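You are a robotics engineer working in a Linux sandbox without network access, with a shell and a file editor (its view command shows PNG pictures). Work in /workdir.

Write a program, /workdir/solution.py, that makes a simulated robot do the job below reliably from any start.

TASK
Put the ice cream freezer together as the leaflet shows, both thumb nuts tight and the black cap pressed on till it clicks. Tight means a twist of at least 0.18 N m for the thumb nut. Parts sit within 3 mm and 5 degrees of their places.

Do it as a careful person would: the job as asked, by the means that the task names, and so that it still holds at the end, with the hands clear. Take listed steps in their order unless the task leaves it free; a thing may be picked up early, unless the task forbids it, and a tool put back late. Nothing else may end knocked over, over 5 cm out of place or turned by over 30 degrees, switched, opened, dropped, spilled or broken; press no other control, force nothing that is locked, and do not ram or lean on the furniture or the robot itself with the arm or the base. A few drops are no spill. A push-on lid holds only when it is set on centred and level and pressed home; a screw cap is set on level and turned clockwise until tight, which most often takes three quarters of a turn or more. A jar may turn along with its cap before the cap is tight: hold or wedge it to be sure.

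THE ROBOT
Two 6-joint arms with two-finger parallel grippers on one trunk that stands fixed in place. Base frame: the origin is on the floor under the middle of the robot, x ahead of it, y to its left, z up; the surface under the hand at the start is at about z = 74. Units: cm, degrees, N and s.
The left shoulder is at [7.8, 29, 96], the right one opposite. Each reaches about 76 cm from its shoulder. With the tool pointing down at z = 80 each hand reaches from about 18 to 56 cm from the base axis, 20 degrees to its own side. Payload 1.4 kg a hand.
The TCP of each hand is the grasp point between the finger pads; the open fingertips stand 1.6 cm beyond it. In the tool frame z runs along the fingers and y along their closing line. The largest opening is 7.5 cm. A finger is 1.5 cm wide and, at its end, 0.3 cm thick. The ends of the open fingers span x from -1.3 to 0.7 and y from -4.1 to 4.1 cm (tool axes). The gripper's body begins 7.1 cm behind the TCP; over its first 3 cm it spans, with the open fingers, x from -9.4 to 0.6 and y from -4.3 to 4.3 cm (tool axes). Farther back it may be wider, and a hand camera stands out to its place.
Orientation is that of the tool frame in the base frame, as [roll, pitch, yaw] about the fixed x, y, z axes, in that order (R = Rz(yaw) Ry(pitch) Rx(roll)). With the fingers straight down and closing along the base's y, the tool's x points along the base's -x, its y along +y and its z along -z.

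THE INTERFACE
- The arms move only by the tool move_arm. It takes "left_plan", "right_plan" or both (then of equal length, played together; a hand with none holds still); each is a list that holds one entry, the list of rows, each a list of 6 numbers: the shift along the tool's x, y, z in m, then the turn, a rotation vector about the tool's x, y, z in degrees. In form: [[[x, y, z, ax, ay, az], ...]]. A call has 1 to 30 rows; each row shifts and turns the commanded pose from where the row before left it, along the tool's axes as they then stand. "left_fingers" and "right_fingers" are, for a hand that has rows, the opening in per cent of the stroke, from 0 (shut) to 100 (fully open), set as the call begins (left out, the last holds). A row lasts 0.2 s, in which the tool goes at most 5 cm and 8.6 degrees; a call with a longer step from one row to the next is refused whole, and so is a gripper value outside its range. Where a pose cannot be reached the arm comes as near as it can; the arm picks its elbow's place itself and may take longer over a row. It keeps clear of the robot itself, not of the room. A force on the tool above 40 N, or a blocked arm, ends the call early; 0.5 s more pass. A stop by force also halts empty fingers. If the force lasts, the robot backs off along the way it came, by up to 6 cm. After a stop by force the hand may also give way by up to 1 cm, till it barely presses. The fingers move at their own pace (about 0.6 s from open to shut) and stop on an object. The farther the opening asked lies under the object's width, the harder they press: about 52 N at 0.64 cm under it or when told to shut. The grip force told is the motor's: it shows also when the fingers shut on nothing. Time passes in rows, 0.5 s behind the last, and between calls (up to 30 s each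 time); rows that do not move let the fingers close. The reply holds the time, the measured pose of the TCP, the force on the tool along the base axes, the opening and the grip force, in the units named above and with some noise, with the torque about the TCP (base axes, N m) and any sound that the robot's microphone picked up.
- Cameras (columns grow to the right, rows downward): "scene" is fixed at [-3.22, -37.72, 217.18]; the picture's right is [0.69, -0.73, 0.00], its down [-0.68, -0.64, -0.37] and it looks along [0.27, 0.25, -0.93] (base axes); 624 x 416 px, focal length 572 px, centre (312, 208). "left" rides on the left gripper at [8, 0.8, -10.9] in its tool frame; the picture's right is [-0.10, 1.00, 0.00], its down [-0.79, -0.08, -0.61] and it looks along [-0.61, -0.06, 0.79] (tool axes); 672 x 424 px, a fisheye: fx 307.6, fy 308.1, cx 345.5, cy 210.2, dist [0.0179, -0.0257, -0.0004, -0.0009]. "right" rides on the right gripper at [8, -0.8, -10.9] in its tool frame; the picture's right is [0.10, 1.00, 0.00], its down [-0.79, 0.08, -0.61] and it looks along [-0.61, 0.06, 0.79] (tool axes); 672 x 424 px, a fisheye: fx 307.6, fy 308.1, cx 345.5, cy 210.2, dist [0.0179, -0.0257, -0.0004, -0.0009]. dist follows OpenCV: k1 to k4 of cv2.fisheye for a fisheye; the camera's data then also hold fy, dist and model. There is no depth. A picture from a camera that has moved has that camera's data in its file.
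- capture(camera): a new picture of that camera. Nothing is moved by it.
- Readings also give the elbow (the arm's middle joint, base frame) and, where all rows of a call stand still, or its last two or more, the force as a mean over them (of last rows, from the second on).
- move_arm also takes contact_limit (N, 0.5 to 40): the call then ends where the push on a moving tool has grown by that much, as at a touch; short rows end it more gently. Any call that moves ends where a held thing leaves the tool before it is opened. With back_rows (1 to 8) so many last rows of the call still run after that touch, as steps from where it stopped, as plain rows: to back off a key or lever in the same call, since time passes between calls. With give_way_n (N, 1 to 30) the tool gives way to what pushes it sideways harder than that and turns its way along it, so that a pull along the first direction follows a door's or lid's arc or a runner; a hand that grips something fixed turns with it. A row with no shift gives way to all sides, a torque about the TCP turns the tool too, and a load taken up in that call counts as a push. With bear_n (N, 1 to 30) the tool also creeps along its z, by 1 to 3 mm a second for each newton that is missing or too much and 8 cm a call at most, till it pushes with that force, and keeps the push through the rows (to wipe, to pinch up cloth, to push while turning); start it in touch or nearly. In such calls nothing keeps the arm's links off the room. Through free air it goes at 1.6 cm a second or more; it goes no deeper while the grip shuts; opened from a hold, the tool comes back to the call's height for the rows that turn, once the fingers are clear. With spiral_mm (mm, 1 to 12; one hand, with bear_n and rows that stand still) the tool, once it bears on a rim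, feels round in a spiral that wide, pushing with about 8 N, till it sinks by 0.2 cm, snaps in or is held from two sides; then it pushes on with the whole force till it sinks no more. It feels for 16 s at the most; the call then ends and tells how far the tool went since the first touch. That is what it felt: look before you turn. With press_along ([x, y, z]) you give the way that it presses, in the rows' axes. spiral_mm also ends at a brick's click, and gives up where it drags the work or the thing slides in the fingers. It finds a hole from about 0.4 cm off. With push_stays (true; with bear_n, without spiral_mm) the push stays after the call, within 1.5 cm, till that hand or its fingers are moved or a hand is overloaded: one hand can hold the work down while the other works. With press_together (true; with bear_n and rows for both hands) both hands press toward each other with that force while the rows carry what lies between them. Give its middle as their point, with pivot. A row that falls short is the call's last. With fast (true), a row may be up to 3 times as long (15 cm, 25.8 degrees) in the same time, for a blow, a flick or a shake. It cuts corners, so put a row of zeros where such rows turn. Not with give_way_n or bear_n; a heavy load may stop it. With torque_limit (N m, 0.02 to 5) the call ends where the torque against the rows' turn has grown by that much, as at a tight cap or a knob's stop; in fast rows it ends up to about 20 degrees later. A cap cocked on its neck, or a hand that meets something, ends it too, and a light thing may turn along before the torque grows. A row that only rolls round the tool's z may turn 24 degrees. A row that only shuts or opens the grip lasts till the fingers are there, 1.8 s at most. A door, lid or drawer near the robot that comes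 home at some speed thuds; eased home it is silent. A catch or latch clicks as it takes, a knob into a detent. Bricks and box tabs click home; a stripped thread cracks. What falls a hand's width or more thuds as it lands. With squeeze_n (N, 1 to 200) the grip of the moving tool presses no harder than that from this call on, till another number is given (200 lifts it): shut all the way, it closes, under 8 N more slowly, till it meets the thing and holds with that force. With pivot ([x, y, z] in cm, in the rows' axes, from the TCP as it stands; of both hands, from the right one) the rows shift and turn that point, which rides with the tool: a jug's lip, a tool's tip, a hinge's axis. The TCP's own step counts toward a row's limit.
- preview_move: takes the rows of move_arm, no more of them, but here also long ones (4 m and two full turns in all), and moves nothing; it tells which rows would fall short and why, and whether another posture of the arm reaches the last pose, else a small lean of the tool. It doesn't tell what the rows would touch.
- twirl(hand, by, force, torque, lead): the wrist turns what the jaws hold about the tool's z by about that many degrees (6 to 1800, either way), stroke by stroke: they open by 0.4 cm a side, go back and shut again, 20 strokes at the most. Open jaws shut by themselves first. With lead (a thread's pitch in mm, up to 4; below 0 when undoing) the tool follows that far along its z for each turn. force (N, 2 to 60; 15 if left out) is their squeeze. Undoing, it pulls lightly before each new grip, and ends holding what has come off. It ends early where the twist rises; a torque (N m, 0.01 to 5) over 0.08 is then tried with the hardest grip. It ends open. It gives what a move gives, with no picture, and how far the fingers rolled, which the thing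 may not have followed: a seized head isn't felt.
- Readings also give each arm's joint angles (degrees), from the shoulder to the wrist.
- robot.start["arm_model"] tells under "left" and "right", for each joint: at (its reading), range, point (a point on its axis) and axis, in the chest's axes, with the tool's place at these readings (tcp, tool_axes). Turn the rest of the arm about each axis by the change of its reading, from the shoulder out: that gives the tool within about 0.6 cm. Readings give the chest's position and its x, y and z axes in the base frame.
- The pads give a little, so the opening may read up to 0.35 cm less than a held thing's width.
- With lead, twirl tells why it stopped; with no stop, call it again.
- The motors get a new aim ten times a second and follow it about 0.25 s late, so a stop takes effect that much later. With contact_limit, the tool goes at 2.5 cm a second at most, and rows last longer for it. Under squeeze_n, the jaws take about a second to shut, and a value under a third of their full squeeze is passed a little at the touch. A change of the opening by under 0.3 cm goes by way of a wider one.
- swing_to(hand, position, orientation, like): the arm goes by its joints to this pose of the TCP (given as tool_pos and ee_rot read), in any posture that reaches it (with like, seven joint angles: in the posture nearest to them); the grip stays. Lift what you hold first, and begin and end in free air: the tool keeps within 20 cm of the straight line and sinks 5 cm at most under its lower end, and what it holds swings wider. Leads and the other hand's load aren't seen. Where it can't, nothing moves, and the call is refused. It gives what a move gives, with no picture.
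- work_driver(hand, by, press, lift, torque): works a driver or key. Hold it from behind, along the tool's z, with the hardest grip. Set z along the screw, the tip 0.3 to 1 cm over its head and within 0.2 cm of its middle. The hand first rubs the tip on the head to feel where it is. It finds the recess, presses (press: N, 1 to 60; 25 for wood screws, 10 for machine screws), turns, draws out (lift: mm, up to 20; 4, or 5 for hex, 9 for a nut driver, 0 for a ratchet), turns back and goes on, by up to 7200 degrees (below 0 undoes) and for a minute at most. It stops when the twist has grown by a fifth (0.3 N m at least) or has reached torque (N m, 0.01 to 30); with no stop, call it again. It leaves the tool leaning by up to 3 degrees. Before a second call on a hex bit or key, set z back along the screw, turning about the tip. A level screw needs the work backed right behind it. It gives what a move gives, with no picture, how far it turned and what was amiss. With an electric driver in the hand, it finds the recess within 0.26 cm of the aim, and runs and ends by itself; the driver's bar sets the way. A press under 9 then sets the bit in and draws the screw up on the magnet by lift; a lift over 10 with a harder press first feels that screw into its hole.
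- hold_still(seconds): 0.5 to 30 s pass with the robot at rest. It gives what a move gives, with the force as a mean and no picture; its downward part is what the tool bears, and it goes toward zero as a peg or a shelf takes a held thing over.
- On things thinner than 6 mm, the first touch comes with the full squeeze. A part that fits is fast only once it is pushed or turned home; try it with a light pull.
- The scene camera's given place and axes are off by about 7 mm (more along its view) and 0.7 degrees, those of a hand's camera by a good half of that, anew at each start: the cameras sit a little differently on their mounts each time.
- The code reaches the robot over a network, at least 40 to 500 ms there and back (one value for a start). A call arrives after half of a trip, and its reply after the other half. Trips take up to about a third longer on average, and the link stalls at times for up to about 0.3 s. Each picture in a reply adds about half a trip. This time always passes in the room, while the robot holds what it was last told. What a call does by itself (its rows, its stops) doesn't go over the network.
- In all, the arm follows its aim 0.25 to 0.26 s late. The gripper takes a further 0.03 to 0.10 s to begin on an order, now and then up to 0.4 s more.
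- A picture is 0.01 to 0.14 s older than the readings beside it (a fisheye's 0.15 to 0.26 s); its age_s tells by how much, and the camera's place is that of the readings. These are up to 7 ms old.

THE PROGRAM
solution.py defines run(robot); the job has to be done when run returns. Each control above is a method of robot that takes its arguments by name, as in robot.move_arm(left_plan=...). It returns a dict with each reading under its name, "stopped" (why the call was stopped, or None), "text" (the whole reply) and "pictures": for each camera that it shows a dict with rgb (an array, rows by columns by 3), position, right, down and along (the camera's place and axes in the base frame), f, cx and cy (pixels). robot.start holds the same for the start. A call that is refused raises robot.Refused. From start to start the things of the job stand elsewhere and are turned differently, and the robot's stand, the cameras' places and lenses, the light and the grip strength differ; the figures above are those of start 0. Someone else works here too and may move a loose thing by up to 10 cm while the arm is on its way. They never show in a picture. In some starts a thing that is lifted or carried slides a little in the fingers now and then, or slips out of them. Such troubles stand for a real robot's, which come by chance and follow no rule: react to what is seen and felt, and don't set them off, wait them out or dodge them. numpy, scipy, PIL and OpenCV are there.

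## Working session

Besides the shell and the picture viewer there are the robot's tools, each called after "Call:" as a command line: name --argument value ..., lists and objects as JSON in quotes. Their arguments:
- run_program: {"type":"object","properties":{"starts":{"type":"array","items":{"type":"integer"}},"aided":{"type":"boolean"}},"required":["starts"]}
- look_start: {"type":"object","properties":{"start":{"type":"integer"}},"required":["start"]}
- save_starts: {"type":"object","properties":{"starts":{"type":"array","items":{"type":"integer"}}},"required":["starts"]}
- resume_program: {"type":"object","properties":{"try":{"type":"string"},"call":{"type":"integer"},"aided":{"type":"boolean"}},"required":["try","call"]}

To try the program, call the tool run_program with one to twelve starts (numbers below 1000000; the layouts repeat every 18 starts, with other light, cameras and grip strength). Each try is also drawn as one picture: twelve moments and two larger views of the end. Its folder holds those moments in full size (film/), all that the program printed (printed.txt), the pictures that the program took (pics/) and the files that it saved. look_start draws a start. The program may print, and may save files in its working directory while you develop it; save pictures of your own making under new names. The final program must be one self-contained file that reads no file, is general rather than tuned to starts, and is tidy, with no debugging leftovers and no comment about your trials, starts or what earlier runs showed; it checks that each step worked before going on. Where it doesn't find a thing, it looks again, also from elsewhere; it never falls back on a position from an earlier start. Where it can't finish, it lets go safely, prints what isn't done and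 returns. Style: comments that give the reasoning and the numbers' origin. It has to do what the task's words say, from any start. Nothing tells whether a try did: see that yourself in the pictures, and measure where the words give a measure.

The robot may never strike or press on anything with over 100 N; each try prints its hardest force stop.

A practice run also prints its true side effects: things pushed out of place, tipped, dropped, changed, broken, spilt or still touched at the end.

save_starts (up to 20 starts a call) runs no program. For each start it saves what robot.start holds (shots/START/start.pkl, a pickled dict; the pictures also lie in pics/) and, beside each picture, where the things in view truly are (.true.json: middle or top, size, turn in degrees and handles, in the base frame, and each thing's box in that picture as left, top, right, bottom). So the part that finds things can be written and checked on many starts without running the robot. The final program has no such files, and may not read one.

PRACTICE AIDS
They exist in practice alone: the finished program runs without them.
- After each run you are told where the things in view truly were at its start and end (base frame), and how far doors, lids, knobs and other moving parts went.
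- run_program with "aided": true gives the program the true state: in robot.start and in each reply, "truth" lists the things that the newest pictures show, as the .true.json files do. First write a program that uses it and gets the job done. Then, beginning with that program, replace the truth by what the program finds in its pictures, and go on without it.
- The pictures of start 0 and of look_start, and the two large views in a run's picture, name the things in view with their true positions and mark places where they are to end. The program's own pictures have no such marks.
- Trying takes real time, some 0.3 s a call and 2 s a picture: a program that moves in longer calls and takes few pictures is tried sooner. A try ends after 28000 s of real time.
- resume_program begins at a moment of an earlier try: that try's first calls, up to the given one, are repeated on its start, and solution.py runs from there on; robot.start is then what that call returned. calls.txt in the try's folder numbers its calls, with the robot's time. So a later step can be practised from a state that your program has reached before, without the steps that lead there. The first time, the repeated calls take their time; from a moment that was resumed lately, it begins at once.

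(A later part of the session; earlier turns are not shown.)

```bash
cd /workdir && cat src/vis.py
```

```text
def lathe(profile, sides=24, phase=0.0, at=(0, 0, 0)):
    """A turned piece. profile: (radius, height, material of the band that starts here), going
    out along the bottom, up the outside and in along the top."""
    ring = np.array([heading(phase + 360 * i / sides) for i in range(sides)])
    points = np.vstack([r * ring + h * Z for r, h, _ in profile]) + at
    faces, paints = [], []
    for j, (r, _, paint) in enumerate(profile[:-1]):
        for i in range(sides):
            a, b = j * sides + i, j * sides + (i + 1) % sides
            for face, wide in (((a, b, b + sides), r), ((a, b + sides, a + sides), profile[j + 1][0])):
                if wide > 0:
                    faces.append(face)
                    paints.append(paint)
    return points, np.array(faces), paints


def solid(points, paint):
    """The convex piece round these points."""
    points = np.asarray(points, float)
    hull = ConvexHull(points)
    faces = hull.simplices
    a, b, c = points[faces].transpose(1, 0, 2)
    inward = np.sum(np.cross(b - a, c - a) * hull.equations[:, :3], axis=1) < 0
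    faces[inward] = faces[inward, ::-1]
    return points, faces, [paint] * len(faces)


def loft(sections, paint):
    """The piece that runs through these cross-sections of four corners each."""
    points, faces = np.vstack(sections), []
    quads = [(3, 2, 1, 0), tuple(range(len(points) - 4, len(points)))]
    quads += [(j + i, j + (i + 1) % 4, j + 4 + (i + 1) % 4, j + 4 + i) for j in range(0, len(points) - 4, 4) for i in range(4)]
    for a, b, c, d in quads:
        hollow = np.cross(points[b] - points[a], points[c] - points[a]) @ (points[d] - points[a]) > 0
        faces += [(a, b, d), (b, c, d)] if hollow else [(a, b, c), (a, c, d)]
    return points, np.array(faces), [paint] * len(faces)


def block(xs, ys, zs, paint):
    return solid([(x, y, z) for x in xs for y in ys for z in zs], paint)


def placed(piece, T):
    return apply(T, piece[0]), piece[1], piece[2]


class Mesh:
    """A thing's surface as triangles, with the edges that a picture can show."""

    def __init__(self, *pieces):
        starts = np.cumsum([0] + [len(p[0]) for p in pieces])
        self.points = np.vstack([p[0] for p in pieces])
        self.faces = np.vstack([p[1] + s for p, s in zip(pieces, starts)])
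        self.paints = np.array([paint for p in pieces for paint in p[2]])
        self.middle = (self.points.min(axis=0) + self.points.max(axis=0)) / 2
        self.half = self.points.max(axis=0) - self.middle
        self.radius = np.linalg.norm(self.points - self.middle, axis=1).max()
        a, b, c = self.points[self.faces].transpose(1, 0, 2)
        self.normals = unit(np.cross(b - a, c - a))
        owner = {(f[i], f[(i + 1) % 3]): n for n, f in enumerate(self.faces.tolist()) for i in range(3)}
        edges = np.array([(u, v, n, owner.get((v, u), n)) for (u, v), n in owner.items() if u < v or (v, u) not in owner])
        bend = np.sum(self.normals[edges[:, 2]] * self.normals[edges[:, 3]], axis=1)
        border = self.paints[edges[:, 2]] != self.paints[edges[:, 3]]
        keep = (bend < 0.9995) | border
        self.ends, self.sides = edges[keep, :2], edges[keep, 2:]
        # Bends under 35 degrees are shaded smoothly and show only as outlines.
        self.border, self.crease = border[keep], bend[keep] < 0.82

    def dots(self, spacing):
        """Points all over the surface, about spacing apart."""
        found = []
        for corners in self.points[self.faces]:
            n = int(np.linalg.norm(corners - np.roll(corners, 1, axis=0), axis=1).max() / spacing * 1.3) + 1
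            i, j = np.triu_indices(n + 1)
            found.append(np.c_[i, j - i, n - j] / n @ corners)
        found = np.vstack([self.points, *found])
        return found[np.unique(np.round(found / spacing), axis=0, return_index=True)[1]]

    @cached_property
    def tree(self):
        return cKDTree(self.dots(0.3))

    @cached_property
    def cloud(self):
        return self.dots(0.9)


class View:
    """A picture with its lens. Points are given in the camera's axes (right, down, along)."""

    def __init__(self, picture):
        self.rgb = picture['rgb']
        self.size = np.array(self.rgb.shape[1::-1])
        axes = np.array([picture['right'], picture['down'], picture['along']]).T
        self.pose = pose(picture['position'], Rotation.from_matrix(axes).as_matrix())
        self.focal = np.array([picture['f'], picture.get('fy', picture['f'])])
        self.centre = np.array([picture['cx'], picture['cy']])
        self.bend = picture.get('dist')
        self.maps = {}
        self.tone = cv2.GaussianBlur(self.rgb.astype(np.float32), (0, 0), 0.7)
        self.free = np.ones(self.rgb.shape[:2], np.uint8)
        if self.bend is not None:
            v, u = np.indices(self.free.shape)
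            self.free[np.hypot(u - self.centre[0], v - self.centre[1]) > 328] = 0  # the fisheye's black corners

    def spread(self, angle):
        return angle * (1 + sum(k * angle ** (2 * i + 2) for i, k in enumerate(self.bend)))

    def project(self, P):
        if self.bend is None:
            return P[..., :2] / np.maximum(P[..., 2:], 1e-3) * self.focal + self.centre
        r = np.maximum(np.linalg.norm(P[..., :2], axis=-1, keepdims=True), 1e-9)
        return P[..., :2] / r * self.spread(np.minimum(np.arctan2(r, P[..., 2:]), 1.45)) * self.focal + self.centre

    def rays(self, pixels):
        u = (np.asarray(pixels, float) - self.centre) / self.focal
        if self.bend is None:
            return unit(np.concatenate([u, np.ones_like(u[..., :1])], axis=-1))
        r = np.maximum(np.linalg.norm(u, axis=-1, keepdims=True), 1e-9)
        angles = np.linspace(0, 1.45, 300)
        angle = np.interp(r, self.spread(angles), angles)
        return np.concatenate([u / r * np.sin(angle), np.cos(angle)], axis=-1)

    def usable(self, pixels):
        u = np.round(pixels).astype(int)
        inside = np.all((u >= 2) & (u < self.size - 2), axis=-1)
        u = np.clip(u, 0, self.size - 1)
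        return inside & (self.free[u[..., 1], u[..., 0]] > 0)


def sample(image, pixels):
    flat = pixels.reshape(len(pixels), -1, 2).astype(np.float32)
    values = cv2.remap(image, flat[..., 0], flat[..., 1], cv2.INTER_LINEAR, borderMode=cv2.BORDER_REPLICATE)
    return values.reshape(pixels.shape[:-1] + image.shape[2:])


def first_hit(rays, bodies):
    """Distance along each ray from the camera to the nearest of the bodies (mesh, pose in the camera)."""
    depth = np.full(len(rays), np.inf)
    rays = rays.astype(np.float32)
    for mesh, T in bodies:
        a, b, c = apply(T, mesh.points)[mesh.faces].astype(np.float32).transpose(1, 0, 2)
        n = np.cross(b - a, c - a)
        height = np.sum(n * a, axis=1)
        a, b, c, n, height = (v[height < 0] for v in (a, b, c, n, height))
        inside = (rays @ np.cross(a, b).T <= 0) & (rays @ np.cross(b, c).T <= 0) & (rays @ np.cross(c, a).T <= 0)
        i, j = np.nonzero(inside)
        np.minimum.at(depth, i, height[j] / np.minimum(np.sum(rays[i] * n[j], axis=1), -1e-12))
    return depth


def shadow(view, mesh, T):
    """The pixels that a mesh at T (in the camera) covers."""
    corners = apply(T, mesh.points)[mesh.faces]
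    corners = corners[(np.sum((mesh.normals @ T[:3, :3].T) * corners[:, 0], axis=1) < 0) & (corners[..., 2].max(axis=1) > 0)]
    shares = np.linspace(0, 0.8, 5)[:, None]  # a fisheye bends straight edges
    rims = corners[:, :, None] * (1 - shares) + np.roll(corners, -1, axis=1)[:, :, None] * shares
    mask = np.zeros(view.rgb.shape[:2], np.uint8)
    for rim in np.round(view.project(rims.reshape(-1, 15, 3)) * 4).astype(np.int32):
        cv2.fillPoly(mask, [rim], 1, shift=2)
    return mask


class Outline:
    """Points along those edges of a mesh that a view shows, with the mesh at T in the camera."""

    def __init__(self, view, mesh, T, others=(), spacing=3.0):
        P = apply(T, mesh.points)
        facing = np.sum((mesh.normals @ T[:3, :3].T) * P[mesh.faces[:, 0]], axis=1) < 0
        one, two = facing[mesh.sides].T
        shown = np.nonzero((one != two) | ((one | two) & (mesh.border | mesh.crease)))[0]
        a, b = view.project(P[mesh.ends[shown].T])
        length = np.minimum(np.linalg.norm(b - a, axis=1), 400) + 1e-6
        run = np.cumsum(length)
        marks = np.arange(spacing / 2, run[-1], spacing)
        k = np.searchsorted(run, marks)
        share, edge = ((run[k] - marks) / length[k])[:, None], shown[k]
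        u, v = mesh.ends[edge].T
        Q = P[u] * share + P[v] * (1 - share)
        pixels = view.project(Q)
        along = unit(view.project(Q + 0.01 * unit(P[v] - P[u])) - pixels)
        keep = np.nonzero(view.usable(pixels))[0]
        distance = np.linalg.norm(Q[keep], axis=1)
        keep = keep[first_hit(unit(Q[keep]), [(mesh, T), *others]) > distance - 0.12]
        self.edge, self.share = edge[keep], share[keep]
        self.points = (mesh.points[u] * share + mesh.points[v] * (1 - share))[keep]
        self.pixels, self.normals = pixels[keep], along[keep] @ [[0, 1], [-1, 0]]
        self.strong = ((one != two) | mesh.border)[self.edge]

    def match(self, view, reach):
        """For each point the offset (px, along its normal) of the edge that the picture shows
        within reach, and a weight that is 0 where it shows none."""
        if not len(self.pixels):
            return np.zeros(0), np.zeros(0)
        steps = np.arange(-reach - 1.5, reach + 1.51, 0.5)
        across = self.pixels[:, None] + steps[None, :, None] * self.normals[:, None]
        along = self.normals[:, None] @ [[0, 1], [-1, 0]]
        tone = sum(sample(view.tone, across + s * along) for s in (-1.2, 0, 1.2)) / 3
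        slope = np.linalg.norm(tone[:, 2:] - tone[:, :-2], axis=2) * view.usable(across[:, 1:-1])
        left, mid, right, steps = slope[:, :-2], slope[:, 1:-1], slope[:, 2:], steps[2:-2]
        contrast = mid / (tone[:, 2:-2].mean(axis=2) + 25)
        merit = (mid >= left) * (mid > right) * (left > 0) * (right > 0) * np.sqrt(np.minimum(contrast, 0.25)) * np.exp(-(steps / reach) ** 2)
        i, j = np.arange(len(merit)), merit.argmax(axis=1)
        left, mid, right = left[i, j], mid[i, j], right[i, j]
        offset = steps[j] + 0.25 * np.clip((left - right) / np.minimum(left + right - 2 * mid, -1e-6), -1, 1)
        return offset, (merit[i, j] > 0) * np.clip((contrast[i, j] - 0.02) / 0.08, 0, 1)


def edge_maps(view, spread):
    """For eight directions, how clearly an edge across that direction lies within spread px."""
    if spread not in view.maps:
        gx, gy = (cv2.Sobel(view.tone, cv2.CV_32F, a, 1 - a, scale=0.125) for a in (1, 0))
        xx, xy, yy = ((a * b).sum(axis=2) for a, b in ((gx, gx), (gx, gy), (gy, gy)))
        contrast = np.sqrt(xx + yy) / (view.tone.mean(axis=2) + 25)
        ridge = contrast > 0.9 * cv2.blur(contrast, (5, 5)) + 0.008  # soft shadows have no ridge
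        strength = np.clip((contrast - 0.02) / 0.08, 0, 1) * ridge * view.free
        angle = np.arctan2(2 * xy, xx - yy)
        disc = cv2.getStructuringElement(cv2.MORPH_ELLIPSE, (2 * spread + 1,) * 2)
        maps = [strength * np.clip(3.5 * np.cos(angle - k * np.pi / 4) - 2.4, 0, 1) for k in range(8)]
        view.maps[spread] = np.array([cv2.GaussianBlur(cv2.dilate(m.astype(np.float32), disc), (0, 0), 0.4 + 0.6 * spread) for m in maps])
    return view.maps[spread]


def edge_scores(view, pixels, normals, spread):
    """How well each set of outline points (last axes: point, xy) lies on the picture's edges."""
    kind = np.round(np.arctan2(normals[..., 1], normals[..., 0]) * 8 / np.pi).astype(int) % 8
    at = np.clip(np.round(pixels).astype(int), 0, view.size - 1)
    return edge_maps(view, spread)[kind, at[..., 1], at[..., 0]].mean(axis=-1)


def best_start(view, T, outline, S):
    """Tries the outline at every shift in the picture that the covariance S allows, and with each of
    the two likeliest changes of its shape. Gives the best as a motion, and the px still in doubt."""
    some = slice(None, None, 1 + len(outline.pixels) // 150)
    root = np.linalg.cholesky(S)
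    rates = pixel_rates(view, T, outline)[some] @ root
    mean = rates.mean(axis=0)
    sway = mean @ mean.T + 0.3 * np.eye(2)
    to_shift = mean.T @ np.linalg.inv(sway)
    still = np.eye(6) - to_shift @ mean
    sizes, ways = np.linalg.svd((rates @ still).reshape(-1, 6) / np.sqrt(len(rates)), full_matrices=False)[1:]
    blur = np.sqrt(np.trace(sway))
    if blur < 1.6 and sizes[0] < 1:
        return np.zeros(6), 0
    spread = 1 if blur < 5 else 2
    reach = np.minimum(3 * np.sqrt(np.diag(sway)) + 1, 80) // spread
    shifts = spread * np.stack(np.meshgrid(*(np.arange(-r, r + 1) for r in reach)), axis=-1).reshape(-1, 2)
    steps = [np.linspace(-2.4, 2.4, 2 * min(n, 4) + 1) if n else [0] for n in (0.8 * sizes[:2]).astype(int)]
    best = (-np.inf, None)
    for a in steps[0]:
        for b in steps[1]:
            change = still @ (a * ways[0] + b * ways[1])
            pixels = view.project(apply(T @ nudge(root @ change), outline.points[some]))
            motions = change + shifts @ to_shift.T
            scores = edge_scores(view, pixels + shifts[:, None], outline.normals[some], spread) - 0.008 * np.sum(motions**2, axis=1)
            if scores.max() > best[0]:
                best = scores.max(), motions[scores.argmax()]
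    return root @ best[1], np.linalg.norm(np.r_[np.minimum(sizes[:2], 1.5), sizes[2:]]) + spread / 2


def pixel_rates(view, T, outline):
    """How far each point of the outline moves in the picture per unit of a small motion of its mesh."""
    moved = [view.project(apply(T @ nudge(1e-4 * m), outline.points)) for m in np.eye(6)]
    return np.stack([(m - outline.pixels) / 1e-4 for m in moved], axis=-1)


class Fit:
    """Lays a mesh on a picture's edges, starting from the pose T (in the camera) whose error has
    the covariance S. Gives the motion from T, its information, and how well the picture agrees."""

    def __init__(self, view, mesh, T, S, others=(), rims_only=False):
        self.motion, self.information, self.support, self.count = np.zeros(6), np.zeros((6, 6)), 0.0, 0
        self.outline = outline = Outline(view, mesh, T, others)
        if len(outline.pixels) < 10:
            return
        self.count = len(outline.pixels)
        self.motion, rest = best_start(view, T, outline, S)
        reaches = [r for r in (9, 7, 5, 4) if r < 2.5 * rest + 1] + [3, 2, 2]
        prior = np.linalg.inv(S)
        for reach in reaches:
            now = T @ nudge(self.motion)
            self.outline = outline = Outline(view, mesh, now, others)
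            self.count = len(outline.pixels)
            if self.count < 10:
                return
            offset, clear = outline.match(view, reach)
            A = np.einsum('ni,nij->nj', outline.normals, pixel_rates(view, now, outline))
            # An edge is found to about 0.3 px, but neighbours share their errors (shading, bevels,
            # the model's own), so that a long outline is worth no more than some 25 points.
            scale = max(0.6, reach / 3.5)
            worth = clear * np.where(outline.strong, 1, 0.5 * (not rims_only)) / (1 + self.count / 25) / (0.5 * scale) ** 2
            step = np.zeros(6)
            for _ in range(5):
                weight = worth / (1 + ((offset - A @ step) / scale) ** 2)
                self.information = A.T @ (A * weight[:, None])
                step = np.linalg.solve(self.information + prior, A.T @ (weight * offset) - prior @ self.motion)
            self.motion = motion_of(nudge(self.motion) @ nudge(step))
        self.agrees = np.minimum(2 * clear, 1) * (np.abs(offset - A @ step) < 1.1)
        self.support = np.average(self.agrees, weights=np.where(outline.strong, 1, 1e-3 if rims_only else 0.3))
        self.surprise = np.sqrt(self.motion @ prior @ self.motion)
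```

```bash
cd /workdir && cat src/belief.py src/parts.py
```

```text
class Belief:
    """One Kalman filter over the arms' errors, the cameras' mounts and the parts' poses. It keeps
    what they have in common, so that a part seen beside the pail is known well against the pail
    even while both are known poorly in the room."""

    def __init__(self):
        self.P, self.members = np.zeros((0, 0)), []

    def claim(self, member, spread):
        n = len(self.P)
        self.P = np.pad(self.P, (0, len(spread)))
        self.P[n:, n:] = np.diag(np.square(spread))
        self.members.append(member)
        return slice(n, len(self.P))

    def loosen(self, slot, spread, axes=None):
        root = np.diag(spread) if axes is None else adjoint(axes) * spread
        self.P[slot, slot] += root @ root.T

    def forget(self, slot, spread):
        self.P[slot], self.P[:, slot] = 0, 0
        self.loosen(slot, spread)

    def against(self, thing, other):
        """Rates of the thing's motion (in its own axes) as seen from the other, or from the room."""
        return adjoint(inv(thing.pose())) @ (thing.rates() - (other.rates() if other else 0))

    def covariance(self, H):
        return H @ self.P @ H.T + 1e-9 * np.eye(len(H))

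    def settle(self, H, motion, information):
        """Takes in a finding that moved the best guess of H x by motion, with that information."""
        S, PH = self.covariance(H), self.P @ H.T
        change = PH @ np.linalg.solve(S, motion)
        self.P -= PH @ np.linalg.solve(np.eye(len(H)) + information @ S, information) @ PH.T
        self.P = (self.P + self.P.T) / 2
        for member in self.members:
            member.absorb(change[member.slot])

    def measure(self, H, value, spread):
        S, noise = self.covariance(H), np.diag(np.square(spread))
        self.settle(H, S @ np.linalg.solve(S + noise, value), np.linalg.inv(noise))


class Thing:
    """Something with an estimated pose on its holder: an arm, another thing, or (None) the room."""

    def __init__(self, belief, name, mesh, holder=None, local=np.eye(4), spread=np.zeros(6)):
        self.belief, self.name, self.mesh, self.holder, self.local = belief, name, mesh, holder, local
        self.slot = belief.claim(self, spread)

    def pose(self):
        return self.holder.pose() @ self.local if self.holder else self.local

    def rates(self):
        """Its motion in the room's axes per unit of each of the filter's unknowns."""
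        J = self.holder.rates() if self.holder else np.zeros((6, len(self.belief.P)))
        J[:, self.slot] += adjoint(self.pose())
        return J

    def absorb(self, change):
        self.local = self.local @ nudge(change)

    def put(self, holder, local, spread):
        """Starts afresh from this pose."""
        self.holder, self.local = holder, local
        self.belief.forget(self.slot, spread)

    def pass_to(self, holder):
        """From now on it moves with this holder."""
        A = np.eye(len(self.belief.P))
        A[self.slot] = self.belief.against(self, holder)
        self.belief.P = A @ self.belief.P @ A.T
        self.holder, self.local = holder, inv(holder.pose()) @ self.pose() if holder else self.pose()

    def loosen(self, spread, axes=None):
        """It may have moved by spread, in its own axes or in these (given in the room's)."""
        self.belief.loosen(self.slot, spread, None if axes is None else inv(self.pose()) @ axes)

    def expect(self, other, T, spread):
        """Takes in that it lies at the pose T (room axes) against the other, within spread."""
        self.belief.measure(self.belief.against(self, other), motion_of(inv(self.pose()) @ T), spread)
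TABLE = 74.0


def mark(radius, height, paint, sides=16, phase=0.0, at=(0, 0, 0)):
    """The mouth of a hole in a level face."""
    return lathe([(radius + 0.03, height + 0.003, paint), (radius, height + 0.003, 'hole'), (0, height + 0.003, 'hole')], sides, phase, at)


def around(pieces, count):
    return [placed(piece, upright((0, 0, 0), 360 * i / count)) for i in range(count) for piece in pieces]


# The parts, measured from close pictures. Each has its origin under its axis and z up.
FLOOR, RIM, EAR, STUD, STUD_TOP = 1.17, 12.89, 14.19, 10.0, 15.9
PAIL = Mesh(
    lathe([(0, 0, 'green'), (7.55, 0, 'green'), (7.69, 1.66, 'hoop'), (7.77, 2.63, 'green'), (8.35, 9.72, 'hoop'),
           (8.43, 10.67, 'green'), (8.6, RIM, 'green'), (7.69, RIM, 'green'), (6.77, FLOOR, 'wood'), (0, FLOOR, 'wood')], 16),
    lathe([(4.97, FLOOR, 'iron'), (4.97, 2.11, 'iron'), (4.11, 2.11, 'iron'), (4.11, FLOOR, 'iron')], 32),
    *around([solid([(x, y, z) for y in (-1.3, 1.3) for x, z in ((8.3, EAR), (11.3, EAR), (11.3, 13.41), (8.27, 9.35))], 'iron'),
             lathe([(0.23, EAR, 'tin'), (0.23, 15.8, 'tin'), (0.15, STUD_TOP, 'tin'), (0, STUD_TOP, 'tin')], 12, at=(STUD, 0, 0))], 2))
CANISTER = Mesh(lathe([(0, 0, 'tin'), (4, 0, 'tin'), (4, 11.2, 'tin'), (3.7, 11.2, 'tin'), (3.7, 0.4, 'tin'), (0, 0.4, 'tin')], 40))
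DASHER = Mesh(
    lathe([(0, 0.1, 'iron'), (0.48, 0.1, 'iron'), (0.48, 13.7, 'iron'), (0, 13.7, 'iron')], 16),
    block((-0.34, 0.34), (-0.34, 0.34), (13.7, 14.8), 'iron'),
    lathe([(0.3, 14.8, 'iron'), (0.3, 15.68, 'iron'), (0.2, 15.8, 'iron'), (0, 15.8, 'iron')], 12),
    *around([block((2.68, 3.5), (-0.29, 0.29), (0.3, 9.27), 'wood'), block((0.3, 3.35), (-0.25, 0.25), (0, 0.3), 'iron'),
             block((0.3, 2.68), (-0.19, 0.19), (4.43, 5.02), 'iron'), block((0.3, 2.68), (-0.19, 0.19), (8.49, 9.08), 'iron')], 4))
LID = Mesh(lathe([(0, 0, 'tin'), (3.6, 0, 'tin'), (3.6, 0.35, 'tin'), (4.25, 0.35, 'tin'), (4.25, 0.74, 'tin'), (1.57, 0.89, 'tin'),
                  (1.57, 2.35, 'tin'), (0.54, 2.35, 'hole'), (0, 2.35, 'hole')], 40))
BRIDGE = Mesh(block((-11.35, 11.35), (-1.52, 1.52), (0.15, 0.9), 'red'), mark(0.56, 0.9, 'red'), *around([mark(0.34, 0.9, 'red', at=(STUD, 0, 0))], 2))
REST = Mesh(block((-7, 7), (-0.6, 0.6), (0, 0.5), 'wood'), *around([block((6, 7), (-2.5, 2.5), (0, 1.2), 'wood')], 2))
CRANK = Mesh(
    block((-1.1, 1.1), (-1.1, 1.1), (0, 1.22), 'red'), mark(0.53, 1.22, 'red', 4, 45), block((1.1, 6.76), (-0.57, 0.57), (0, 0.85), 'red'),
    lathe([(0.53, 0.85, 'wood'), (0.77, 2, 'wood'), (1.06, 3.47, 'wood'), (0.96, 4.6, 'wood'), (0.82, 5, 'wood'), (0, 5, 'wood')], 20, at=(5.75, 0, 0)))
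NUT = Mesh(lathe([(0, 0, 'brass'), (1.38, 0, 'brass'), (1.38, 1.5, 'brass'), (0.3, 1.5, 'hole'), (0, 1.5, 'hole')], 32))
CAP = Mesh(lathe([(0, 0, 'black'), (0.95, 0, 'black'), (0.95, 1.1, 'black'), (0.88, 1.55, 'black'), (0.45, 1.74, 'black'), (0, 1.8, 'black')]))


def finger_pieces(width, tip=1.25):
    """The two fingers at this opening, in tool axes: cross-sections measured from the hand's camera."""
    sections = ((-7.2, 0.3, 2.42, -9.2, 1), (-5.4, 0.3, 2.42, -6.4, 1), (-1.42, 0.08, 0.75, -2.9, 0.65), (tip, 0, 0.27, -0.58, 0.27))
    return [loft([[(x, side * (width / 2 + y), z) for x, y in ((0.655, inner), (0.655, outer), (back, back_outer), (back, inner))[::side]]
                  for z, inner, outer, back, back_outer in sections], 'black') for side in (-1, 1)]


PALM = block((-9.4, 0.7), (-5, 5), (-11, -6.6), 'black')
WRIST = [lathe([(0, -24, 'black'), (3.3, -24, 'black'), (3.3, -11, 'black'), (0, -11, 'black')], 8, at=(-4.4, 0, 0)),
         block((6.8, 10.4), (-2.2, 2.2), (-13.4, -9.9), 'black'), block((-1.5, 7), (-1.2, 1.2), (-12.6, -11.2), 'black')]
```

```bash
cd /workdir && cat src/arm.py
```

```text
class Arm:
    """One arm. Its readings come from the motors; the true joint angles differ from them by an
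    offset, a sag under the hand's weight, play in the gears and a small wobble, all estimated."""

    def __init__(self, rig, side):
        self.rig, self.side, belief = rig, side, rig.belief
        start = rig.robot.start
        self.chain = Chain(start['arm_model'][side], np.array(start['chest position']))
        self.slot = belief.claim(self, np.repeat([2.5, 0.4, 0.08, WOBBLE], 6))
        self.errors, self.play, self.q, self.width = np.zeros(24), np.zeros(6), None, None
        self.errors[12] = 0.15
        self.hand = Thing(belief, side + ' hand', None, self)
        self.read(start)
        self.aim, self.bias, self.way = self.reading, np.zeros(6), np.zeros(6)
        self.mount = inv(self.reading) @ View(start['pictures'][side]).pose
        self.camera = Thing(belief, side + ' camera', None, self, self.mount, doubt(0.6, 0.35))

    def read(self, reply):
        side = self.side
        self.reading = pose(reply[side + '_tool_pos'], Rotation.from_euler('xyz', reply[side + '_ee_rot'], degrees=True).as_matrix())
        self.force, self.torque = np.array(reply[side + '_contact_force']), np.array(reply[side + '_ft_torque'])
        self.grip = reply[side + '_gripper_force']
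        if self.width != reply[side + '_gripper_width']:
            self.width = reply[side + '_gripper_width']
            self.fingers = Mesh(*finger_pieces(self.width), PALM)
            self.hand.mesh = Mesh(*finger_pieces(self.width), PALM, *WRIST)
        # The pose is told more finely than the joint angles, so these are worked back from it.
        told, q = np.array(reply[side + '_joint angles'])[self.chain.used], self.chain.inverse(self.reading)
        q = told if q is None or np.abs(q - told).max() > 1 else q
        travel = np.zeros(6) if self.q is None else q - self.q
        travel = np.sign(travel) * np.maximum(np.abs(travel) - 0.06, 0)  # less the readings' noise
        self.q, self.play = q, np.clip(self.play - travel / 0.15, -1, 1)
        keep = np.r_[np.ones(18), np.exp(-np.abs(travel) / 0.7)]
        belief = self.rig.belief
        self.errors *= keep
        belief.P[self.slot] *= keep[:, None]
        belief.P[:, self.slot] *= keep
        belief.loosen(self.slot, np.r_[0.015 * np.sqrt(np.abs(travel)), np.zeros(12), WOBBLE * np.sqrt(1 - keep[18:] ** 2)])
        self.absorb(0)

    def basis(self, q):
        """The joints' errors (degrees) per unit of each unknown."""
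        T, points, axes = self.chain.links(q)
        lever = np.sum(axes * np.cross(apply(T, [-3.5, 0, -9.5]) - points, -Z), axis=1)
        return np.hstack([np.eye(6), np.diag(lever / 30), np.diag(self.play), np.eye(6)])

    def absorb(self, change):
        self.errors += change
        B = self.basis(self.q)
        self.true, points, axes = self.chain.links(self.q + B @ self.errors)
        self.screws = np.radians(np.vstack([np.cross(points, axes).T, axes.T])) @ B

    def pose(self):
        return self.true

    def rates(self):
        J = np.zeros((6, len(self.rig.belief.P)))
        J[:, self.slot] = self.screws
        return J

    def joints_for(self, T):
        """The readings at which the tool is truly at T, or None."""
        q = self.chain.inverse(T)
        return None if q is None else q - self.basis(q) @ self.errors

    def slack(self, T):
        """How many degrees the pose keeps from the nearest joint limit (below 0: out of reach)."""
        q = self.chain.inverse(T)
        if q is None:
            return -90.0
        q = q - self.errors[:6]
        # The elbow is straight at 14 degrees; near that the arm cannot be steered outward.
        return min(np.min(q - self.chain.low), np.min(self.chain.high - q), (q[2] - 22) / 2)

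    def send(self, aims, fingers=None, **options):
        """Plays these commanded poses, a row each, or more where the step is too long for one."""
        if fingers is not None:
            options[self.side + '_fingers'] = float(np.clip(100 * fingers / 7.5, 0, 100))
        rows = []
        for T in aims:
            far, angle = gap(self.aim, T)
            count, start = int(max(1, np.ceil(far / 4.8), np.ceil(angle / 8.4))), self.aim
            for i in range(count):
                goal = between(start, T, (i + 1) / count)
                step, self.aim = inv(self.aim) @ goal, goal
                rows.append([float(v) for v in (*step[:3, 3] / 100, *rotvec(step))])
        for first in range(0, len(rows), 30):
            reply = self.rig.call('move_arm', **{self.side + '_plan': [rows[first:first + 30]]}, **options)
            if reply['stopped'] or any('out of reach' in key for key in reply):
                self.aim = self.reading
                break
        return reply

    def follow(self, path, rest=2, free=True, **options):
        """Takes the joints through these readings. Friction makes each joint trail its command by
        a dead band, so the command leads by that much in the way the joint goes. What is left
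        over at the end of a free move (the load, a command that a stop has shifted) is learnt."""
        aims, last, way = [], self.q, self.way.copy()
        for q in path:
            way, last = np.clip(way + (q - last) / 0.12, -1, 1), q
            aims.append(self.chain.forward(q + self.bias + DEAD_BAND * way))
        reply = self.send(aims + aims[-1:] * rest, **options)
        self.way = way
        if free and not reply['stopped']:
            self.bias = self.bias + 0.6 * np.clip(path[-1] - self.q, -1.5, 1.5) * np.abs(way)
        return reply

    def line(self, poses, pace):
        """The readings along straight lines through these true poses, pace cm apart at most."""
        path, last = [], self.pose()
        for T in poses:
            far, angle = gap(last, T)
            count = int(max(1, np.ceil(far / pace), np.ceil(angle / min(6, 2 * pace + 2))))
            path += [self.joints_for(between(last, T, (i + 1) / count)) for i in range(count)]
            last = T
        return path

    def glide(self, *poses, pace=3.0, **options):
        return self.follow(self.line(poses, pace), **options)

    def swing(self, T):
        goal = self.chain.forward(self.joints_for(T))
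        self.rig.call('swing_to', hand=self.side, position=goal[:3, 3].tolist(),
                      orientation=Rotation.from_matrix(goal[:3, :3]).as_euler('xyz', degrees=True).tolist())
        self.aim = goal


DEAD_BAND = np.array([0.19, 0.66, 0.38, 0.35, 0.3, 0.3])  # degrees, from slow sweeps of each joint
WOBBLE = 0.12  # degrees that a joint may lie off after a move, beyond what is modelled


class Rig:
    """The robot, with both arms and what is known of them."""

    def __init__(self, robot):
        self.robot, self.belief, self.parts = robot, Belief(), []
        self.left, self.right = self.arms = [Arm(self, 'left'), Arm(self, 'right')]

    def call(self, name, **arguments):
        reply = getattr(self.robot, name)(**arguments)
        for arm in self.arms:
            arm.read(reply)
        return reply

    def other(self, arm):
        return self.arms[arm is self.left]

    def view(self, arm, picture=None):
        """A picture from the arm's camera, with the hand's own fingers masked out."""
        view = View(picture or self.robot.capture(camera=arm.side)['pictures'][arm.side])
        view.arm, view.whole = arm, view.free
        view.free = view.free * (cv2.dilate(shadow(view, arm.fingers, inv(arm.camera.local)), np.ones((7, 7), np.uint8)) == 0)
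        return view

    def hiders(self, view, thing):
        """What may stand between the camera and the thing, as (mesh, pose in the camera)."""
        C = inv(view.arm.camera.pose())
        T = C @ thing.pose()
        middle = apply(T, thing.mesh.middle)
        found = []
        for other in [self.other(view.arm).hand, *self.parts]:
            if other is not thing and getattr(other, 'seen', True):
                U = C @ other.pose()
                m = apply(U, other.mesh.middle)
                along = np.clip(m @ unit(middle), 0, np.linalg.norm(middle))
                if np.linalg.norm(m - along * unit(middle)) < other.mesh.radius + thing.mesh.radius:
                    found.append((other.mesh, U))
        return found

    def sight(self, view, thing, need=0.55):
        """Looks for the thing where it is believed to be, and takes in what the picture shows.
        Gives the fit; its 'good' tells whether the thing was there."""
        camera = view.arm.camera
        H = self.belief.against(thing, camera)
        fit = Fit(view, thing.mesh, inv(camera.pose()) @ thing.pose(), self.belief.covariance(H), self.hiders(view, thing))
        fit.good = fit.support >= need and fit.surprise < 6
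        if fit.good:
            self.belief.settle(H, fit.motion, fit.information)
        return fit

    def calibrate(self, view):
        """The fingers' outline in the camera's own picture tells how it sits on its mount."""
        arm, free = view.arm, view.free
        view.free, view.maps = view.whole.copy(), {}
        view.free[285:] = 0  # lower down the picture shows the palm, which is modelled only roughly
        H = self.belief.against(arm.hand, arm.camera)
        fit = Fit(view, arm.fingers, inv(arm.camera.local), self.belief.covariance(H), rims_only=True)
        if fit.support > 0.5:
            self.belief.settle(H, fit.motion, fit.information)
        view.free, view.maps = free, {}
        return fit
```

```bash
cd /workdir && cat src/plan.py src/kinds.py src/job.py
```

```text
TRUNK_FRONT, TRUNK_TOP = 13.5, 97.0  # the arms refuse to bring a hand closer to their stand


@lru_cache
def hand_dots(width):
    """Points on the hand at this opening, and the room that each should keep: errors of
    pose and of steering grow with the distance from the fingertips."""
    fingers = Mesh(*finger_pieces(width, tip=1.6))
    fine, coarse = fingers.dots(0.4), np.vstack([fingers.cloud, Mesh(PALM, *WRIST).dots(1.4)])
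    dots = np.vstack([fine[fine[:, 2] > -1.5], coarse[coarse[:, 2] <= -1.5]])
    return dots, np.minimum(0.2 + 0.22 * (1.6 - dots[:, 2]), 1.6)


def distances(points, obstacles, most):
    """From each point to the table, the robot's trunk or the obstacles (mesh, pose), up to most."""
    trunk = np.maximum(points[:, 0] - TRUNK_FRONT, points[:, 2] - TRUNK_TOP)
    least = np.minimum(np.minimum(points[:, 2] - TABLE, trunk), most)
    for mesh, T in obstacles:
        local = apply(inv(T), points)
        near = np.all(np.abs(local - mesh.middle) < mesh.half + most, axis=1)
        if near.any():
            least[near] = np.minimum(least[near], mesh.tree.query(local[near], distance_upper_bound=most)[0])
    return least


def hand_room(T, width, obstacles):
    """The share, up to 1, that the hand at T keeps of the room that it should."""
    dots, margins = hand_dots(round(width, 1))
    return min(1, np.min(distances(apply(T, dots), obstacles, 1.6) / margins))


def outward(arm, point):
    return np.degrees(np.arctan2(*(point - arm.chain.base)[1::-1]))


def pinch(point, floor, overlap, yaw, lean, cant=0.0):
    """The tool pose that pinches an upright thing at point (x, y), with the fingertips down to
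    the height floor and the middle of the pads' overlap on that point."""
    R = rot(heading(yaw) * cant) @ hand_down(yaw, lean)
    tips = np.array([(0.655, 0, 1.6), (-0.58, 0, 1.6)]) @ R.T
    middle = R @ [0.1 - 0.25 * overlap * np.cos(np.radians(lean)) ** 2 * (overlap > 1.5), 0, 1.6 - overlap / 2]
    return pose([point[0] - middle[0], point[1] - middle[1], floor - tips[:, 2].min()], R)


def raised(arm, T, height, blend, load):
    """A pose that the arm reaches, up and back from T, with the lowest of the load's points (tool
    axes) at the height. blend: 0 goes straight up, 1 back along the fingers."""
    back = unit((1 - blend) * Z - blend * T[:3, 2])
    away = heading(outward(arm, T[:3, 3]))
    for extra in np.arange(0, 12):
        for inward in (1, -1):  # far out the hand must lean more and draw in, near the trunk the opposite
            U = shifted(turned(T, np.cross(away, Z) * 4 * extra * inward, T[:3, 3]), -away * extra * inward)
            U = shifted(U, back * max(0, height - apply(U, load)[:, 2].min()) / back[2])
            if arm.slack(U) > 4 and hand_room(U, 7.5, []) > 0.9:
                return U
    return None


def joint_path(arm, start, poses):
    """Readings through these true poses, straight in the joints' angles, so within reach all along."""
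    path = [start]
    for T in poses:
        first, last = path[-1], arm.joints_for(T)
        count = int(np.abs((last - first) / [4, 4, 4.5, 5, 5.5, 7]).max()) + 1
        path += [first + (last - first) * (i + 1) / count for i in range(count)]
    return path[1:]
class Kind:
    """How a sort of part is gripped and set in its place.

    width: across the grip. floor: the fingertips' height on it. overlap: how much of it the pads cover.
    grips: (point, the hand's yaw on it, cost). turns: how many yaws of it are alike.
    seat: its height in the pail when home. gates: the heights at which it meets something that it
    must be in line with, each with the play (cm) that there is."""

    def __init__(self, mesh, width, floor, overlap, grips, turns, seat, gates, cants=(0,)):
        self.mesh, self.width, self.floor, self.overlap = mesh, width, floor, overlap
        self.grips, self.turns, self.seat, self.gates, self.cants = grips, turns, seat, gates, cants
        self.alike = [upright((0, 0, 0), 360 * i / turns) for i in range(turns)]


MIDDLE, ROUND = [((0, 0), 0, 0)], 24
PIN_TOP = FLOOR + 0.4 + 15.8
KINDS = {
    'pail': Kind(PAIL, 0, 0, 0, [], 2, 0, []),
    # Wider than the jaws open, so it is taken by its wall.
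    'canister': Kind(CANISTER, 0.5, 9.2, 2.0, [((0, y), 0, 0) for y in (-3.85, 3.85)], ROUND, FLOOR, [(RIM, 0.8), (2.11, 0.08)]),
    'dasher': Kind(DASHER, 0.96, 11.2, 2.4, [((0, 0), yaw, 0) for yaw in range(0, 90, 15)], 4, FLOOR + 0.4, [(RIM, 0.3), (FLOOR + 11.2, 0.1)]),
    'lid': Kind(LID, 3.14, 1.12, 1.2, MIDDLE, ROUND, FLOOR + 11.2 - 0.35, [(PIN_TOP, 0.1), (FLOOR + 11.2, 0.08)]),
    'bridge': Kind(BRIDGE, 3.04, -0.3, 1.2, [((x, 0), 0, abs(x) / 4) for x in (-4.5, -2.8, 0, 3.4, 4.5)], 2, EAR, [(PIN_TOP, 0.12), (STUD_TOP, 0.07)], (0, -7, 7, -14, 14)),
    'nut': Kind(NUT, 2.76, 0.25, 1.25, MIDDLE, ROUND, EAR + 0.9, [(STUD_TOP, 0.06)]),
    'crank': Kind(CRANK, 2.2, 0.22, 1.0, [((0, 0), 0, 0), ((0, 0), 180, 0.7)], 1, EAR + 0.9, [(PIN_TOP, 0.06)], (0, -7, 7)),
    'cap': Kind(CAP, 1.9, 0.3, 1.2, MIDDLE, ROUND, EAR + 2.12, [(PIN_TOP, 0.06)]),
}


class Part(Thing):
    def __init__(self, belief, name, T, spread):
        self.kind = KINDS[name]
        super().__init__(belief, name, self.kind.mesh, None, T, spread)
LEANS = (0, 8, 16, 24, 32, 40, 48, 56, -10)
LYING = doubt((0.3, 0.3, 0.02), (0.15, 0.15, 3))


class Trouble(Exception):
    """A step did not work out."""


class Job:
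    def __init__(self, rig):
        self.rig, self.belief, self.pail, self.fixtures = rig, rig.belief, None, []

    # Planning

    def obstacles(self, *but):
        return [(p.mesh, p.pose()) for p in self.rig.parts if p not in but and not isinstance(p.holder, Arm)] + self.fixtures

    def held(self, arm):
        return next((p for p in self.rig.parts if p.holder is arm), None)

    def strain(self, arm, T, lift):
        """A cost for working at this tool pose and up to lift cm above it; inf out of reach."""
        slack = arm.slack(T)
        if slack > 3:
            slack = min(slack, arm.slack(shifted(T, Z * lift)) + 1)
        if slack <= 3:
            return np.inf
        q = arm.chain.inverse(T)
        return (max(0, 12 - slack) / 6) ** 2 + ((q[4] - 90) / 40) ** 2 + (q[5] / 90) ** 2 + (max(0, 55 - q[2]) / 20) ** 2

    def best_pose(self, arm, choices, lift, width, obstacles, limit=np.inf):
        """Of the choices (tool pose, cost) the one that is easiest to reach with room for the hand."""
        best, least = None, limit
        for cost, i in sorted((extra + self.strain(arm, T, lift), i) for i, (T, extra) in enumerate(choices)):
            if cost >= least:
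                break
            T = choices[i][0]
            free = hand_room(T, width, obstacles)
            if free > 0.5:
                free = min(free, *(hand_room(shifted(T, Z * up), width, obstacles) for up in np.arange(1.5, max(2, min(lift, 6)), 2)))
                cost += 20 * (1 - free) ** 2
            if free > 0.5 and cost < least:
                best, least = T, cost
        return best, least

    def plan(self, part, arm, at, goals, lift, limit=np.inf):
        """The best grip with which the arm can take the part at the pose 'at' and lower it by lift to one
        of the goals (pose, cost). Gives the cost, the tool's pose at the pick and the point gripped."""
        kind, others, best = part.kind, self.obstacles(part), (limit, None, None)
        floor = max(kind.floor, TABLE + 0.25 - at[2, 3])
        grips = [(extra + (lean / 30) ** 2 + (lean < 0) + (cant / 5) ** 2, point, yaw, lean, cant)
                 for point, yaw, extra in kind.grips for lean in LEANS for cant in kind.cants]
        for cost, point, yaw, lean, cant in sorted(grips):
            if cost >= best[0]:
                break
            G = pinch(point, floor, kind.overlap, yaw, lean, cant)
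            place, more = self.best_pose(arm, [(T @ G, extra) for T, extra in goals], lift, kind.width + 1.0, others, best[0] - cost)
            if place is not None:
                pick, most = self.best_pose(arm, [(at @ S @ G, 0) for S in kind.alike], 4, kind.width + 2, others, best[0] - cost - more)
                if pick is not None:
                    best = cost + more + most, pick, apply(pick @ inv(G), [*point, floor + kind.overlap / 2])
        return best

    def load(self, arm):
        """Points (tool axes) of the hand and of what it holds."""
        part = self.held(arm)
        if part is None:
            return hand_dots(7.5)[0][::2]
        return np.vstack([hand_dots(round(arm.width, 1))[0][::2], apply(part.local, part.mesh.cloud)])

    def route(self, arm, goal):
        """Readings of a way to the goal that passes over everything: (up and across, down)."""
        dots = self.load(arm)
        obstacles, start = self.obstacles(), arm.pose()
        top = max(TABLE + 16, *(apply(T, mesh.points)[:, 2].max() for mesh, T in obstacles)) + 2.5
        ends = [distances(apply(T, dots), obstacles, 2.0).min() for T in (start, goal)]
        best = -np.inf, None
        for height, first, last in [(top + up, a, b) for up in (0, 4) for a, b in ((0.3, 0.6), (0, 0.3), (0, 0), (0.6, 0), (0.6, 1), (1, 0.6))]:
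            vias = [raised(arm, start, height, first, dots), raised(arm, goal, height, last, dots)]
            if any(T is None for T in vias):
                continue
            across = joint_path(arm, arm.q, vias)
            down = joint_path(arm, across[-1], [goal])
            worst = 0
            for q in across + down:
                T = arm.chain.forward(q + arm.errors[:6])
                need = min(1.8, *(end + 0.15 * gap(T, U)[0] - 0.3 for end, U in zip(ends, (start, goal))))
                worst = min(worst, distances(apply(T, dots), obstacles, 2.0).min() - need)
            if worst > best[0]:
                best = worst, (across, down)
            if worst >= 0:
                break
        if best[0] < -1.2:
            raise Trouble('no clear way for the %s hand' % arm.side)
        return best[1]

    # Moving and looking

    def travel(self, arm, goal, **options):
        across, down = self.route(arm, goal)
        arm.follow(across + down, **options)

    def look(self, arm, *parts):
        """Takes a picture and takes in the pail and these parts. Tells which of them were seen."""
        view = self.rig.view(arm)
        fits = {part: self.rig.sight(view, part) for part in dict.fromkeys((self.pail, *parts))}
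        self.note(view, fits)
        return [fits[part].good for part in parts]

    def note(self, view, fits):
        pass

    def steer(self, arm, T, tolerance, tries=3, **options):
        for _ in range(tries):
            arm.glide(T, pace=1.2, **options)
            if gap(arm.pose(), T)[0] < tolerance:
                break

    def pick(self, part, arm, tool, point):
        kind = part.kind
        G, point = inv(part.pose()) @ tool, apply(inv(part.pose()), point)
        over = Z * (part.mesh.points[:, 2].max() - kind.floor + 1.5 if part.name != 'crank' else 3.5)
        while arm.slack(shifted(tool, over)) < 2:
            over = over * 0.9
        self.travel(arm, shifted(tool, over), fingers=min(7.5, kind.width + 3))
        self.look(arm, part)
        arm.glide(shifted(part.pose() @ G, Z * 1.0), pace=1.2, fingers=kind.width + 2)
        self.look(arm, part)
        self.steer(arm, part.pose() @ G, 0.13)
        show(arm, 'at grip', part.pose() @ G)
        arm.send([arm.aim] * 2, fingers=0)
        show(arm, 'shut', part.pose() @ G)
        part.pass_to(arm)
        part.loosen(doubt((0.1, 0.3, 0.06), (1.5, 1.5, 3)), pose(apply(part.pose(), point), arm.pose()[:3, :3]))
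        part.local = shifted(part.local, -Y * apply(part.local, point)[1])
        part.point = point
        before = part.local
        arm.glide(shifted(arm.pose(), Z * 2.5), pace=1)
        self.look(arm, part)
        show(arm, 'lifted');print('   in hand moved', p6(inv(before) @ part.local))

    def seats(self, part):
        """The poses (with a cost) at which the part is home."""
        kind, P = part.kind, self.pail.pose()
        if part.name == 'nut':
            return [(P @ pose([part.stud, 0, kind.seat]) @ S, 0) for S in kind.alike]
        if part.name == 'crank':
            return [(P @ upright(Z * kind.seat, yaw), 3.0 * (yaw % 180 == 0)) for yaw in (0, 90, 180, 270)]
        return [(P @ pose(Z * kind.seat) @ S, 0) for S in kind.alike]
```

```bash
cd /workdir && cat src/devbase.py src/ecommon.py src/e3.py
```

```text
import pickle,time,os,traceback,glob
np.set_printoptions(precision=2,suppress=True,linewidth=190)
class Recorder:
    def __init__(s,robot): s.r=robot;s.start=robot.start;s.Refused=robot.Refused;s.log=[('start',{},robot.start)];s.n=0
    def __getattr__(s,name):
        def f(**kw):
            s.n+=1
            try: r=getattr(s.r,name)(**kw)
            except s.Refused as e: s.log.append((name,kw,str(e)));print('REFUSED',name,e);raise
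            s.log.append((name,kw,r));s.last=r
            if name!='capture':
                known=('stopped','text','time','pictures','truth','chest position','chest axes')
                extra={k:v for k,v in r.items() if k not in known and not k.startswith(('left_','right_')) and 'joints allow' not in k}
                if extra or r.get('stopped'): print('   #',s.n,name,r.get('stopped'),extra)
            return r
        return f
    def save(s):
        out=[]
        for n,k,r in s.log:
            if isinstance(r,dict) and r.get('pictures'):
                r=dict(r,pictures={c:dict(p,rgb=cv2.imencode('.png',p['rgb'])[1]) for c,p in r['pictures'].items()})
            out.append((n,k,r))
        pickle.dump(out,open('log.pkl','wb'))
def load_log(run):
    L=pickle.load(open(glob.glob(f'/workdir/runs/{int(run):03d}_*/log.pkl')[0],'rb'))
    for n,k,r in L:
        if isinstance(r,dict):
            for p in (r.get('pictures') or {}).values(): p['rgb']=cv2.imdecode(p['rgb'],1)
    return L
class Replay:
    class Refused(Exception): pass
    def __init__(s,run): s.log=load_log(run);s.start=s.log[0][2];s.n=0
    def __getattr__(s,name):
        def f(**kw):
            s.n+=1
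            if s.n>=len(s.log): raise SystemExit('end of log')
            n,k,r=s.log[s.n]
            if n!=name or k.get('camera')!=kw.get('camera'): raise SystemExit(f'replay differs at {s.n}: {n} {k.get("camera")} vs {name} {kw.get("camera")}')
            if isinstance(r,str): raise s.Refused(r)
            s.last=r;return r
        return f
    def save(s): pass
TN={'pail':'freezer pail','canister':'cream canister','dasher':'dasher','lid':'canister lid','bridge':'bridge','crank':'crank','nut':'thumb nut','cap':'crank cap'}
def true_poses(things,name):
    out=[]
    for t in things:
        if t['name']==TN[name]:
            T=upright([*t['centre'][:2],t['foot_top_z'][0]],t['yaw'])
            out.append(T@pose([-2.9,0,0]) if name=='crank' else T)
    return out
def all_truth(start):
    import json
    T={}
    for c in ['scene','left','right']:
        for t in json.load(open(f'/workdir/shots/{start%18}/pics/000_{c}.true.json'))['things']: T[(t['name'],tuple(t['centre']))]=t
    return list(T.values())
def start_no(): return int(os.getcwd().split('start')[-1].split('_')[0])
def p6(T): return np.r_[T[:3,3],rotvec(T)]
def overlay(rig,view,things=None,k=2):
    im=cv2.resize(view.rgb[:,:,::-1],None,fx=k,fy=k,interpolation=cv2.INTER_CUBIC)
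    for t in things or rig.parts:
        if not getattr(t,'seen',True): continue
        try: o=Outline(view,t.mesh,inv(view.arm.camera.pose())@t.pose(),rig.hiders(view,t))
        except Exception: continue
        for p in o.pixels: cv2.circle(im,tuple(np.round(((p+.5)*k-.5)*4).astype(int)),3,(0,255,255),-1,cv2.LINE_AA,2)
    return im
def viewpose(A,tgt,dist,yaw,lean,roll=0,ray=-0.35):
    Rr=hand_down(yaw,lean,roll);a=np.array([ray,0,np.sqrt(1-ray*ray)])
    return pose(np.array(tgt)-Rr@a*dist-Rr@A.camera.local[:3,3],Rr)
def setup(robot,start,job_class=None,look=True):
    rig=Rig(robot);th=all_truth(start);P={};job=(job_class or DevJob)(rig)
    for name in ['pail','bridge','crank','lid','canister','dasher','nut','cap']:
        for i,T in enumerate(true_poses(th,name)):
            t=Part(rig.belief,name,T,doubt((.1,.1,.02),(.1,.1,.5)));rig.parts.append(t);P[name+('2' if i else '')]=t
    job.pail=P['pail'];job.fixtures.append((REST,shifted(P['bridge'].pose(),-Z*1.2)));job.P=P
    P['nut'].stud=10;P['nut2'].stud=-10
    for A in rig.arms if look else []:
        v=rig.view(A,robot.start['pictures'][A.side]);f=rig.calibrate(v)
        see(rig,A,rig.view(A,robot.start['pictures'][A.side]))
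    return job,rig,P
def see(rig,A,v=None,only=None):
    v=v or rig.view(A);note(rig,v,{t:rig.sight(v,t) for t in only or rig.parts});return v
def note(rig,v,fits):
    print('  see',rig.robot.n,v.arm.side,', '.join(f'{t.name}{"" if f.good else "!!"} {f.count}:{f.support:.2f}/{getattr(f,"surprise",0):.1f}' for t,f in fits.items() if f.count))
    cv2.imwrite(f'o{rig.robot.n:03d}_{v.arm.side}.jpg',overlay(rig,v))
class DevJob(Job):
    def note(s,v,fits): note(s.rig,v,fits)
def show(A,t='',T=None):
    print(t,A.side,'#',A.rig.robot.n,'true',A.pose()[:3,3],'' if T is None else f'err {A.pose()[:3,3]-T[:3,3]} {rotvec(A.pose()@inv(T))}','F',A.force,A.torque,'w',A.width,A.grip)
def dump(job,tag):
    rig=job.rig;M=rig.belief.members
    keep=lambda m:{k:(('ref',M.index(v)) if any(v is x for x in M) else v) for k,v in vars(m).items() if k in('errors','play','q','aim','bias','way','mount','local','holder','point','stud','seen','home')}
    pickle.dump(dict(P=rig.belief.P,members=[keep(m) for m in M],n=rig.robot.n),open(f'state_{tag}.pkl','wb'));print('=== state',tag,'at call',rig.robot.n)
def restore(robot,run,tag):
    d=glob.glob(f'/workdir/runs/{run:03d}_*')[0];start=int(d.split('start')[-1].split('_')[0]);st=pickle.load(open(f'{d}/state_{tag}.pkl','rb'))
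    now=robot.start;robot.start=pickle.load(open(f'/workdir/shots/{start%18}/start.pkl','rb'))
    job,rig,P=setup(robot,start,look=False);M=rig.belief.members
    for m,k in zip(M,st['members']):
        for a,v in k.items(): setattr(m,a,M[v[1]] if isinstance(v,tuple) and v[0]=='ref' else v)
    rig.belief.P=st['P'];robot.n=st['n']
    for A in rig.arms: A.read(now)
    return job,rig,P
def run(robot):
    rec=Recorder(robot)
    try: main(rec,start_no())
    except Exception: traceback.print_exc(file=__import__('sys').stdout)
    finally: rec.save()
def main(robot,start):
    rig,P=setup(robot,start);L,R=rig.arms;rng=np.random.default_rng(0)
    R.glide(pose([28,-30,98],hand_down(0,15)))
    def err(A,T): return f"{10*(A.pose()[:3,3]-T[:3,3])} {gap(A.pose(),T)[1]:.1f}"
    base=pose([44,12,95],hand_down(-25,20))
    for mode in ['plain','slow','dither']:
        for i in range(8):
            T=shifted(turned(base,Z*rng.uniform(-20,20),base[:3,3]),rng.uniform(-3,3,3)*[1,1,.3])
            L.glide(shifted(T,Z*2));out=[err(L,shifted(T,Z*2))]
            for k in range(4):
                if mode=='plain': L.glide(T,pace=1)
                elif mode=='slow': L.follow([L.q+(L.joints_for(T)-L.q)*s for s in (.3,.55,.75,.9,1)])
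                else:
                    q=L.joints_for(T)
                    L.send([L.chain.forward(q+L.bias+DEAD_BAND*s) for s in (2,-2,1.7,-1.5,1.3,-1.1,.9,-.7,.4,0,0)]);L.bias=L.bias+.6*(q-L.q)
                out.append(err(L,T))
            print(mode,' | '.join(out),'bias',L.bias)
    # touch the table
    for lean in (0,30):
        T=pose([30,-28,77.5],hand_down(0,lean));R.glide(shifted(T,Z*8),fingers=2.5);see(rig,R);R.glide(T,pace=2);see(rig,R)
        for z in np.arange(76.6,74.3,-.3):
            T[2,3]=z;R.glide(T,pace=1,free=False);show(R,f'z{z:.1f}',T)
        see(rig,R)
        R.glide(shifted(T,Z*3));show(R,'up',shifted(T,Z*3))
        a=R.aim;r=R.glide(shifted(T,-Z),pace=.5,contact_limit=4,free=False);show(R,'touch');print(r['text'][:300])
        R.send([R.aim]*3);show(R,'still')
        R.glide(shifted(T,Z*3));show(R,'up',shifted(T,Z*3));print(R.bias)
        r=R.glide(shifted(T,Z*1.8));r=R.send([R.aim]*8,bear_n=5);show(R,'bear');R.aim=R.reading
        R.send([R.aim]*3);show(R,'still')
        R.glide(shifted(T,Z*3));show(R,'up',shifted(T,Z*3));print(R.bias)
```

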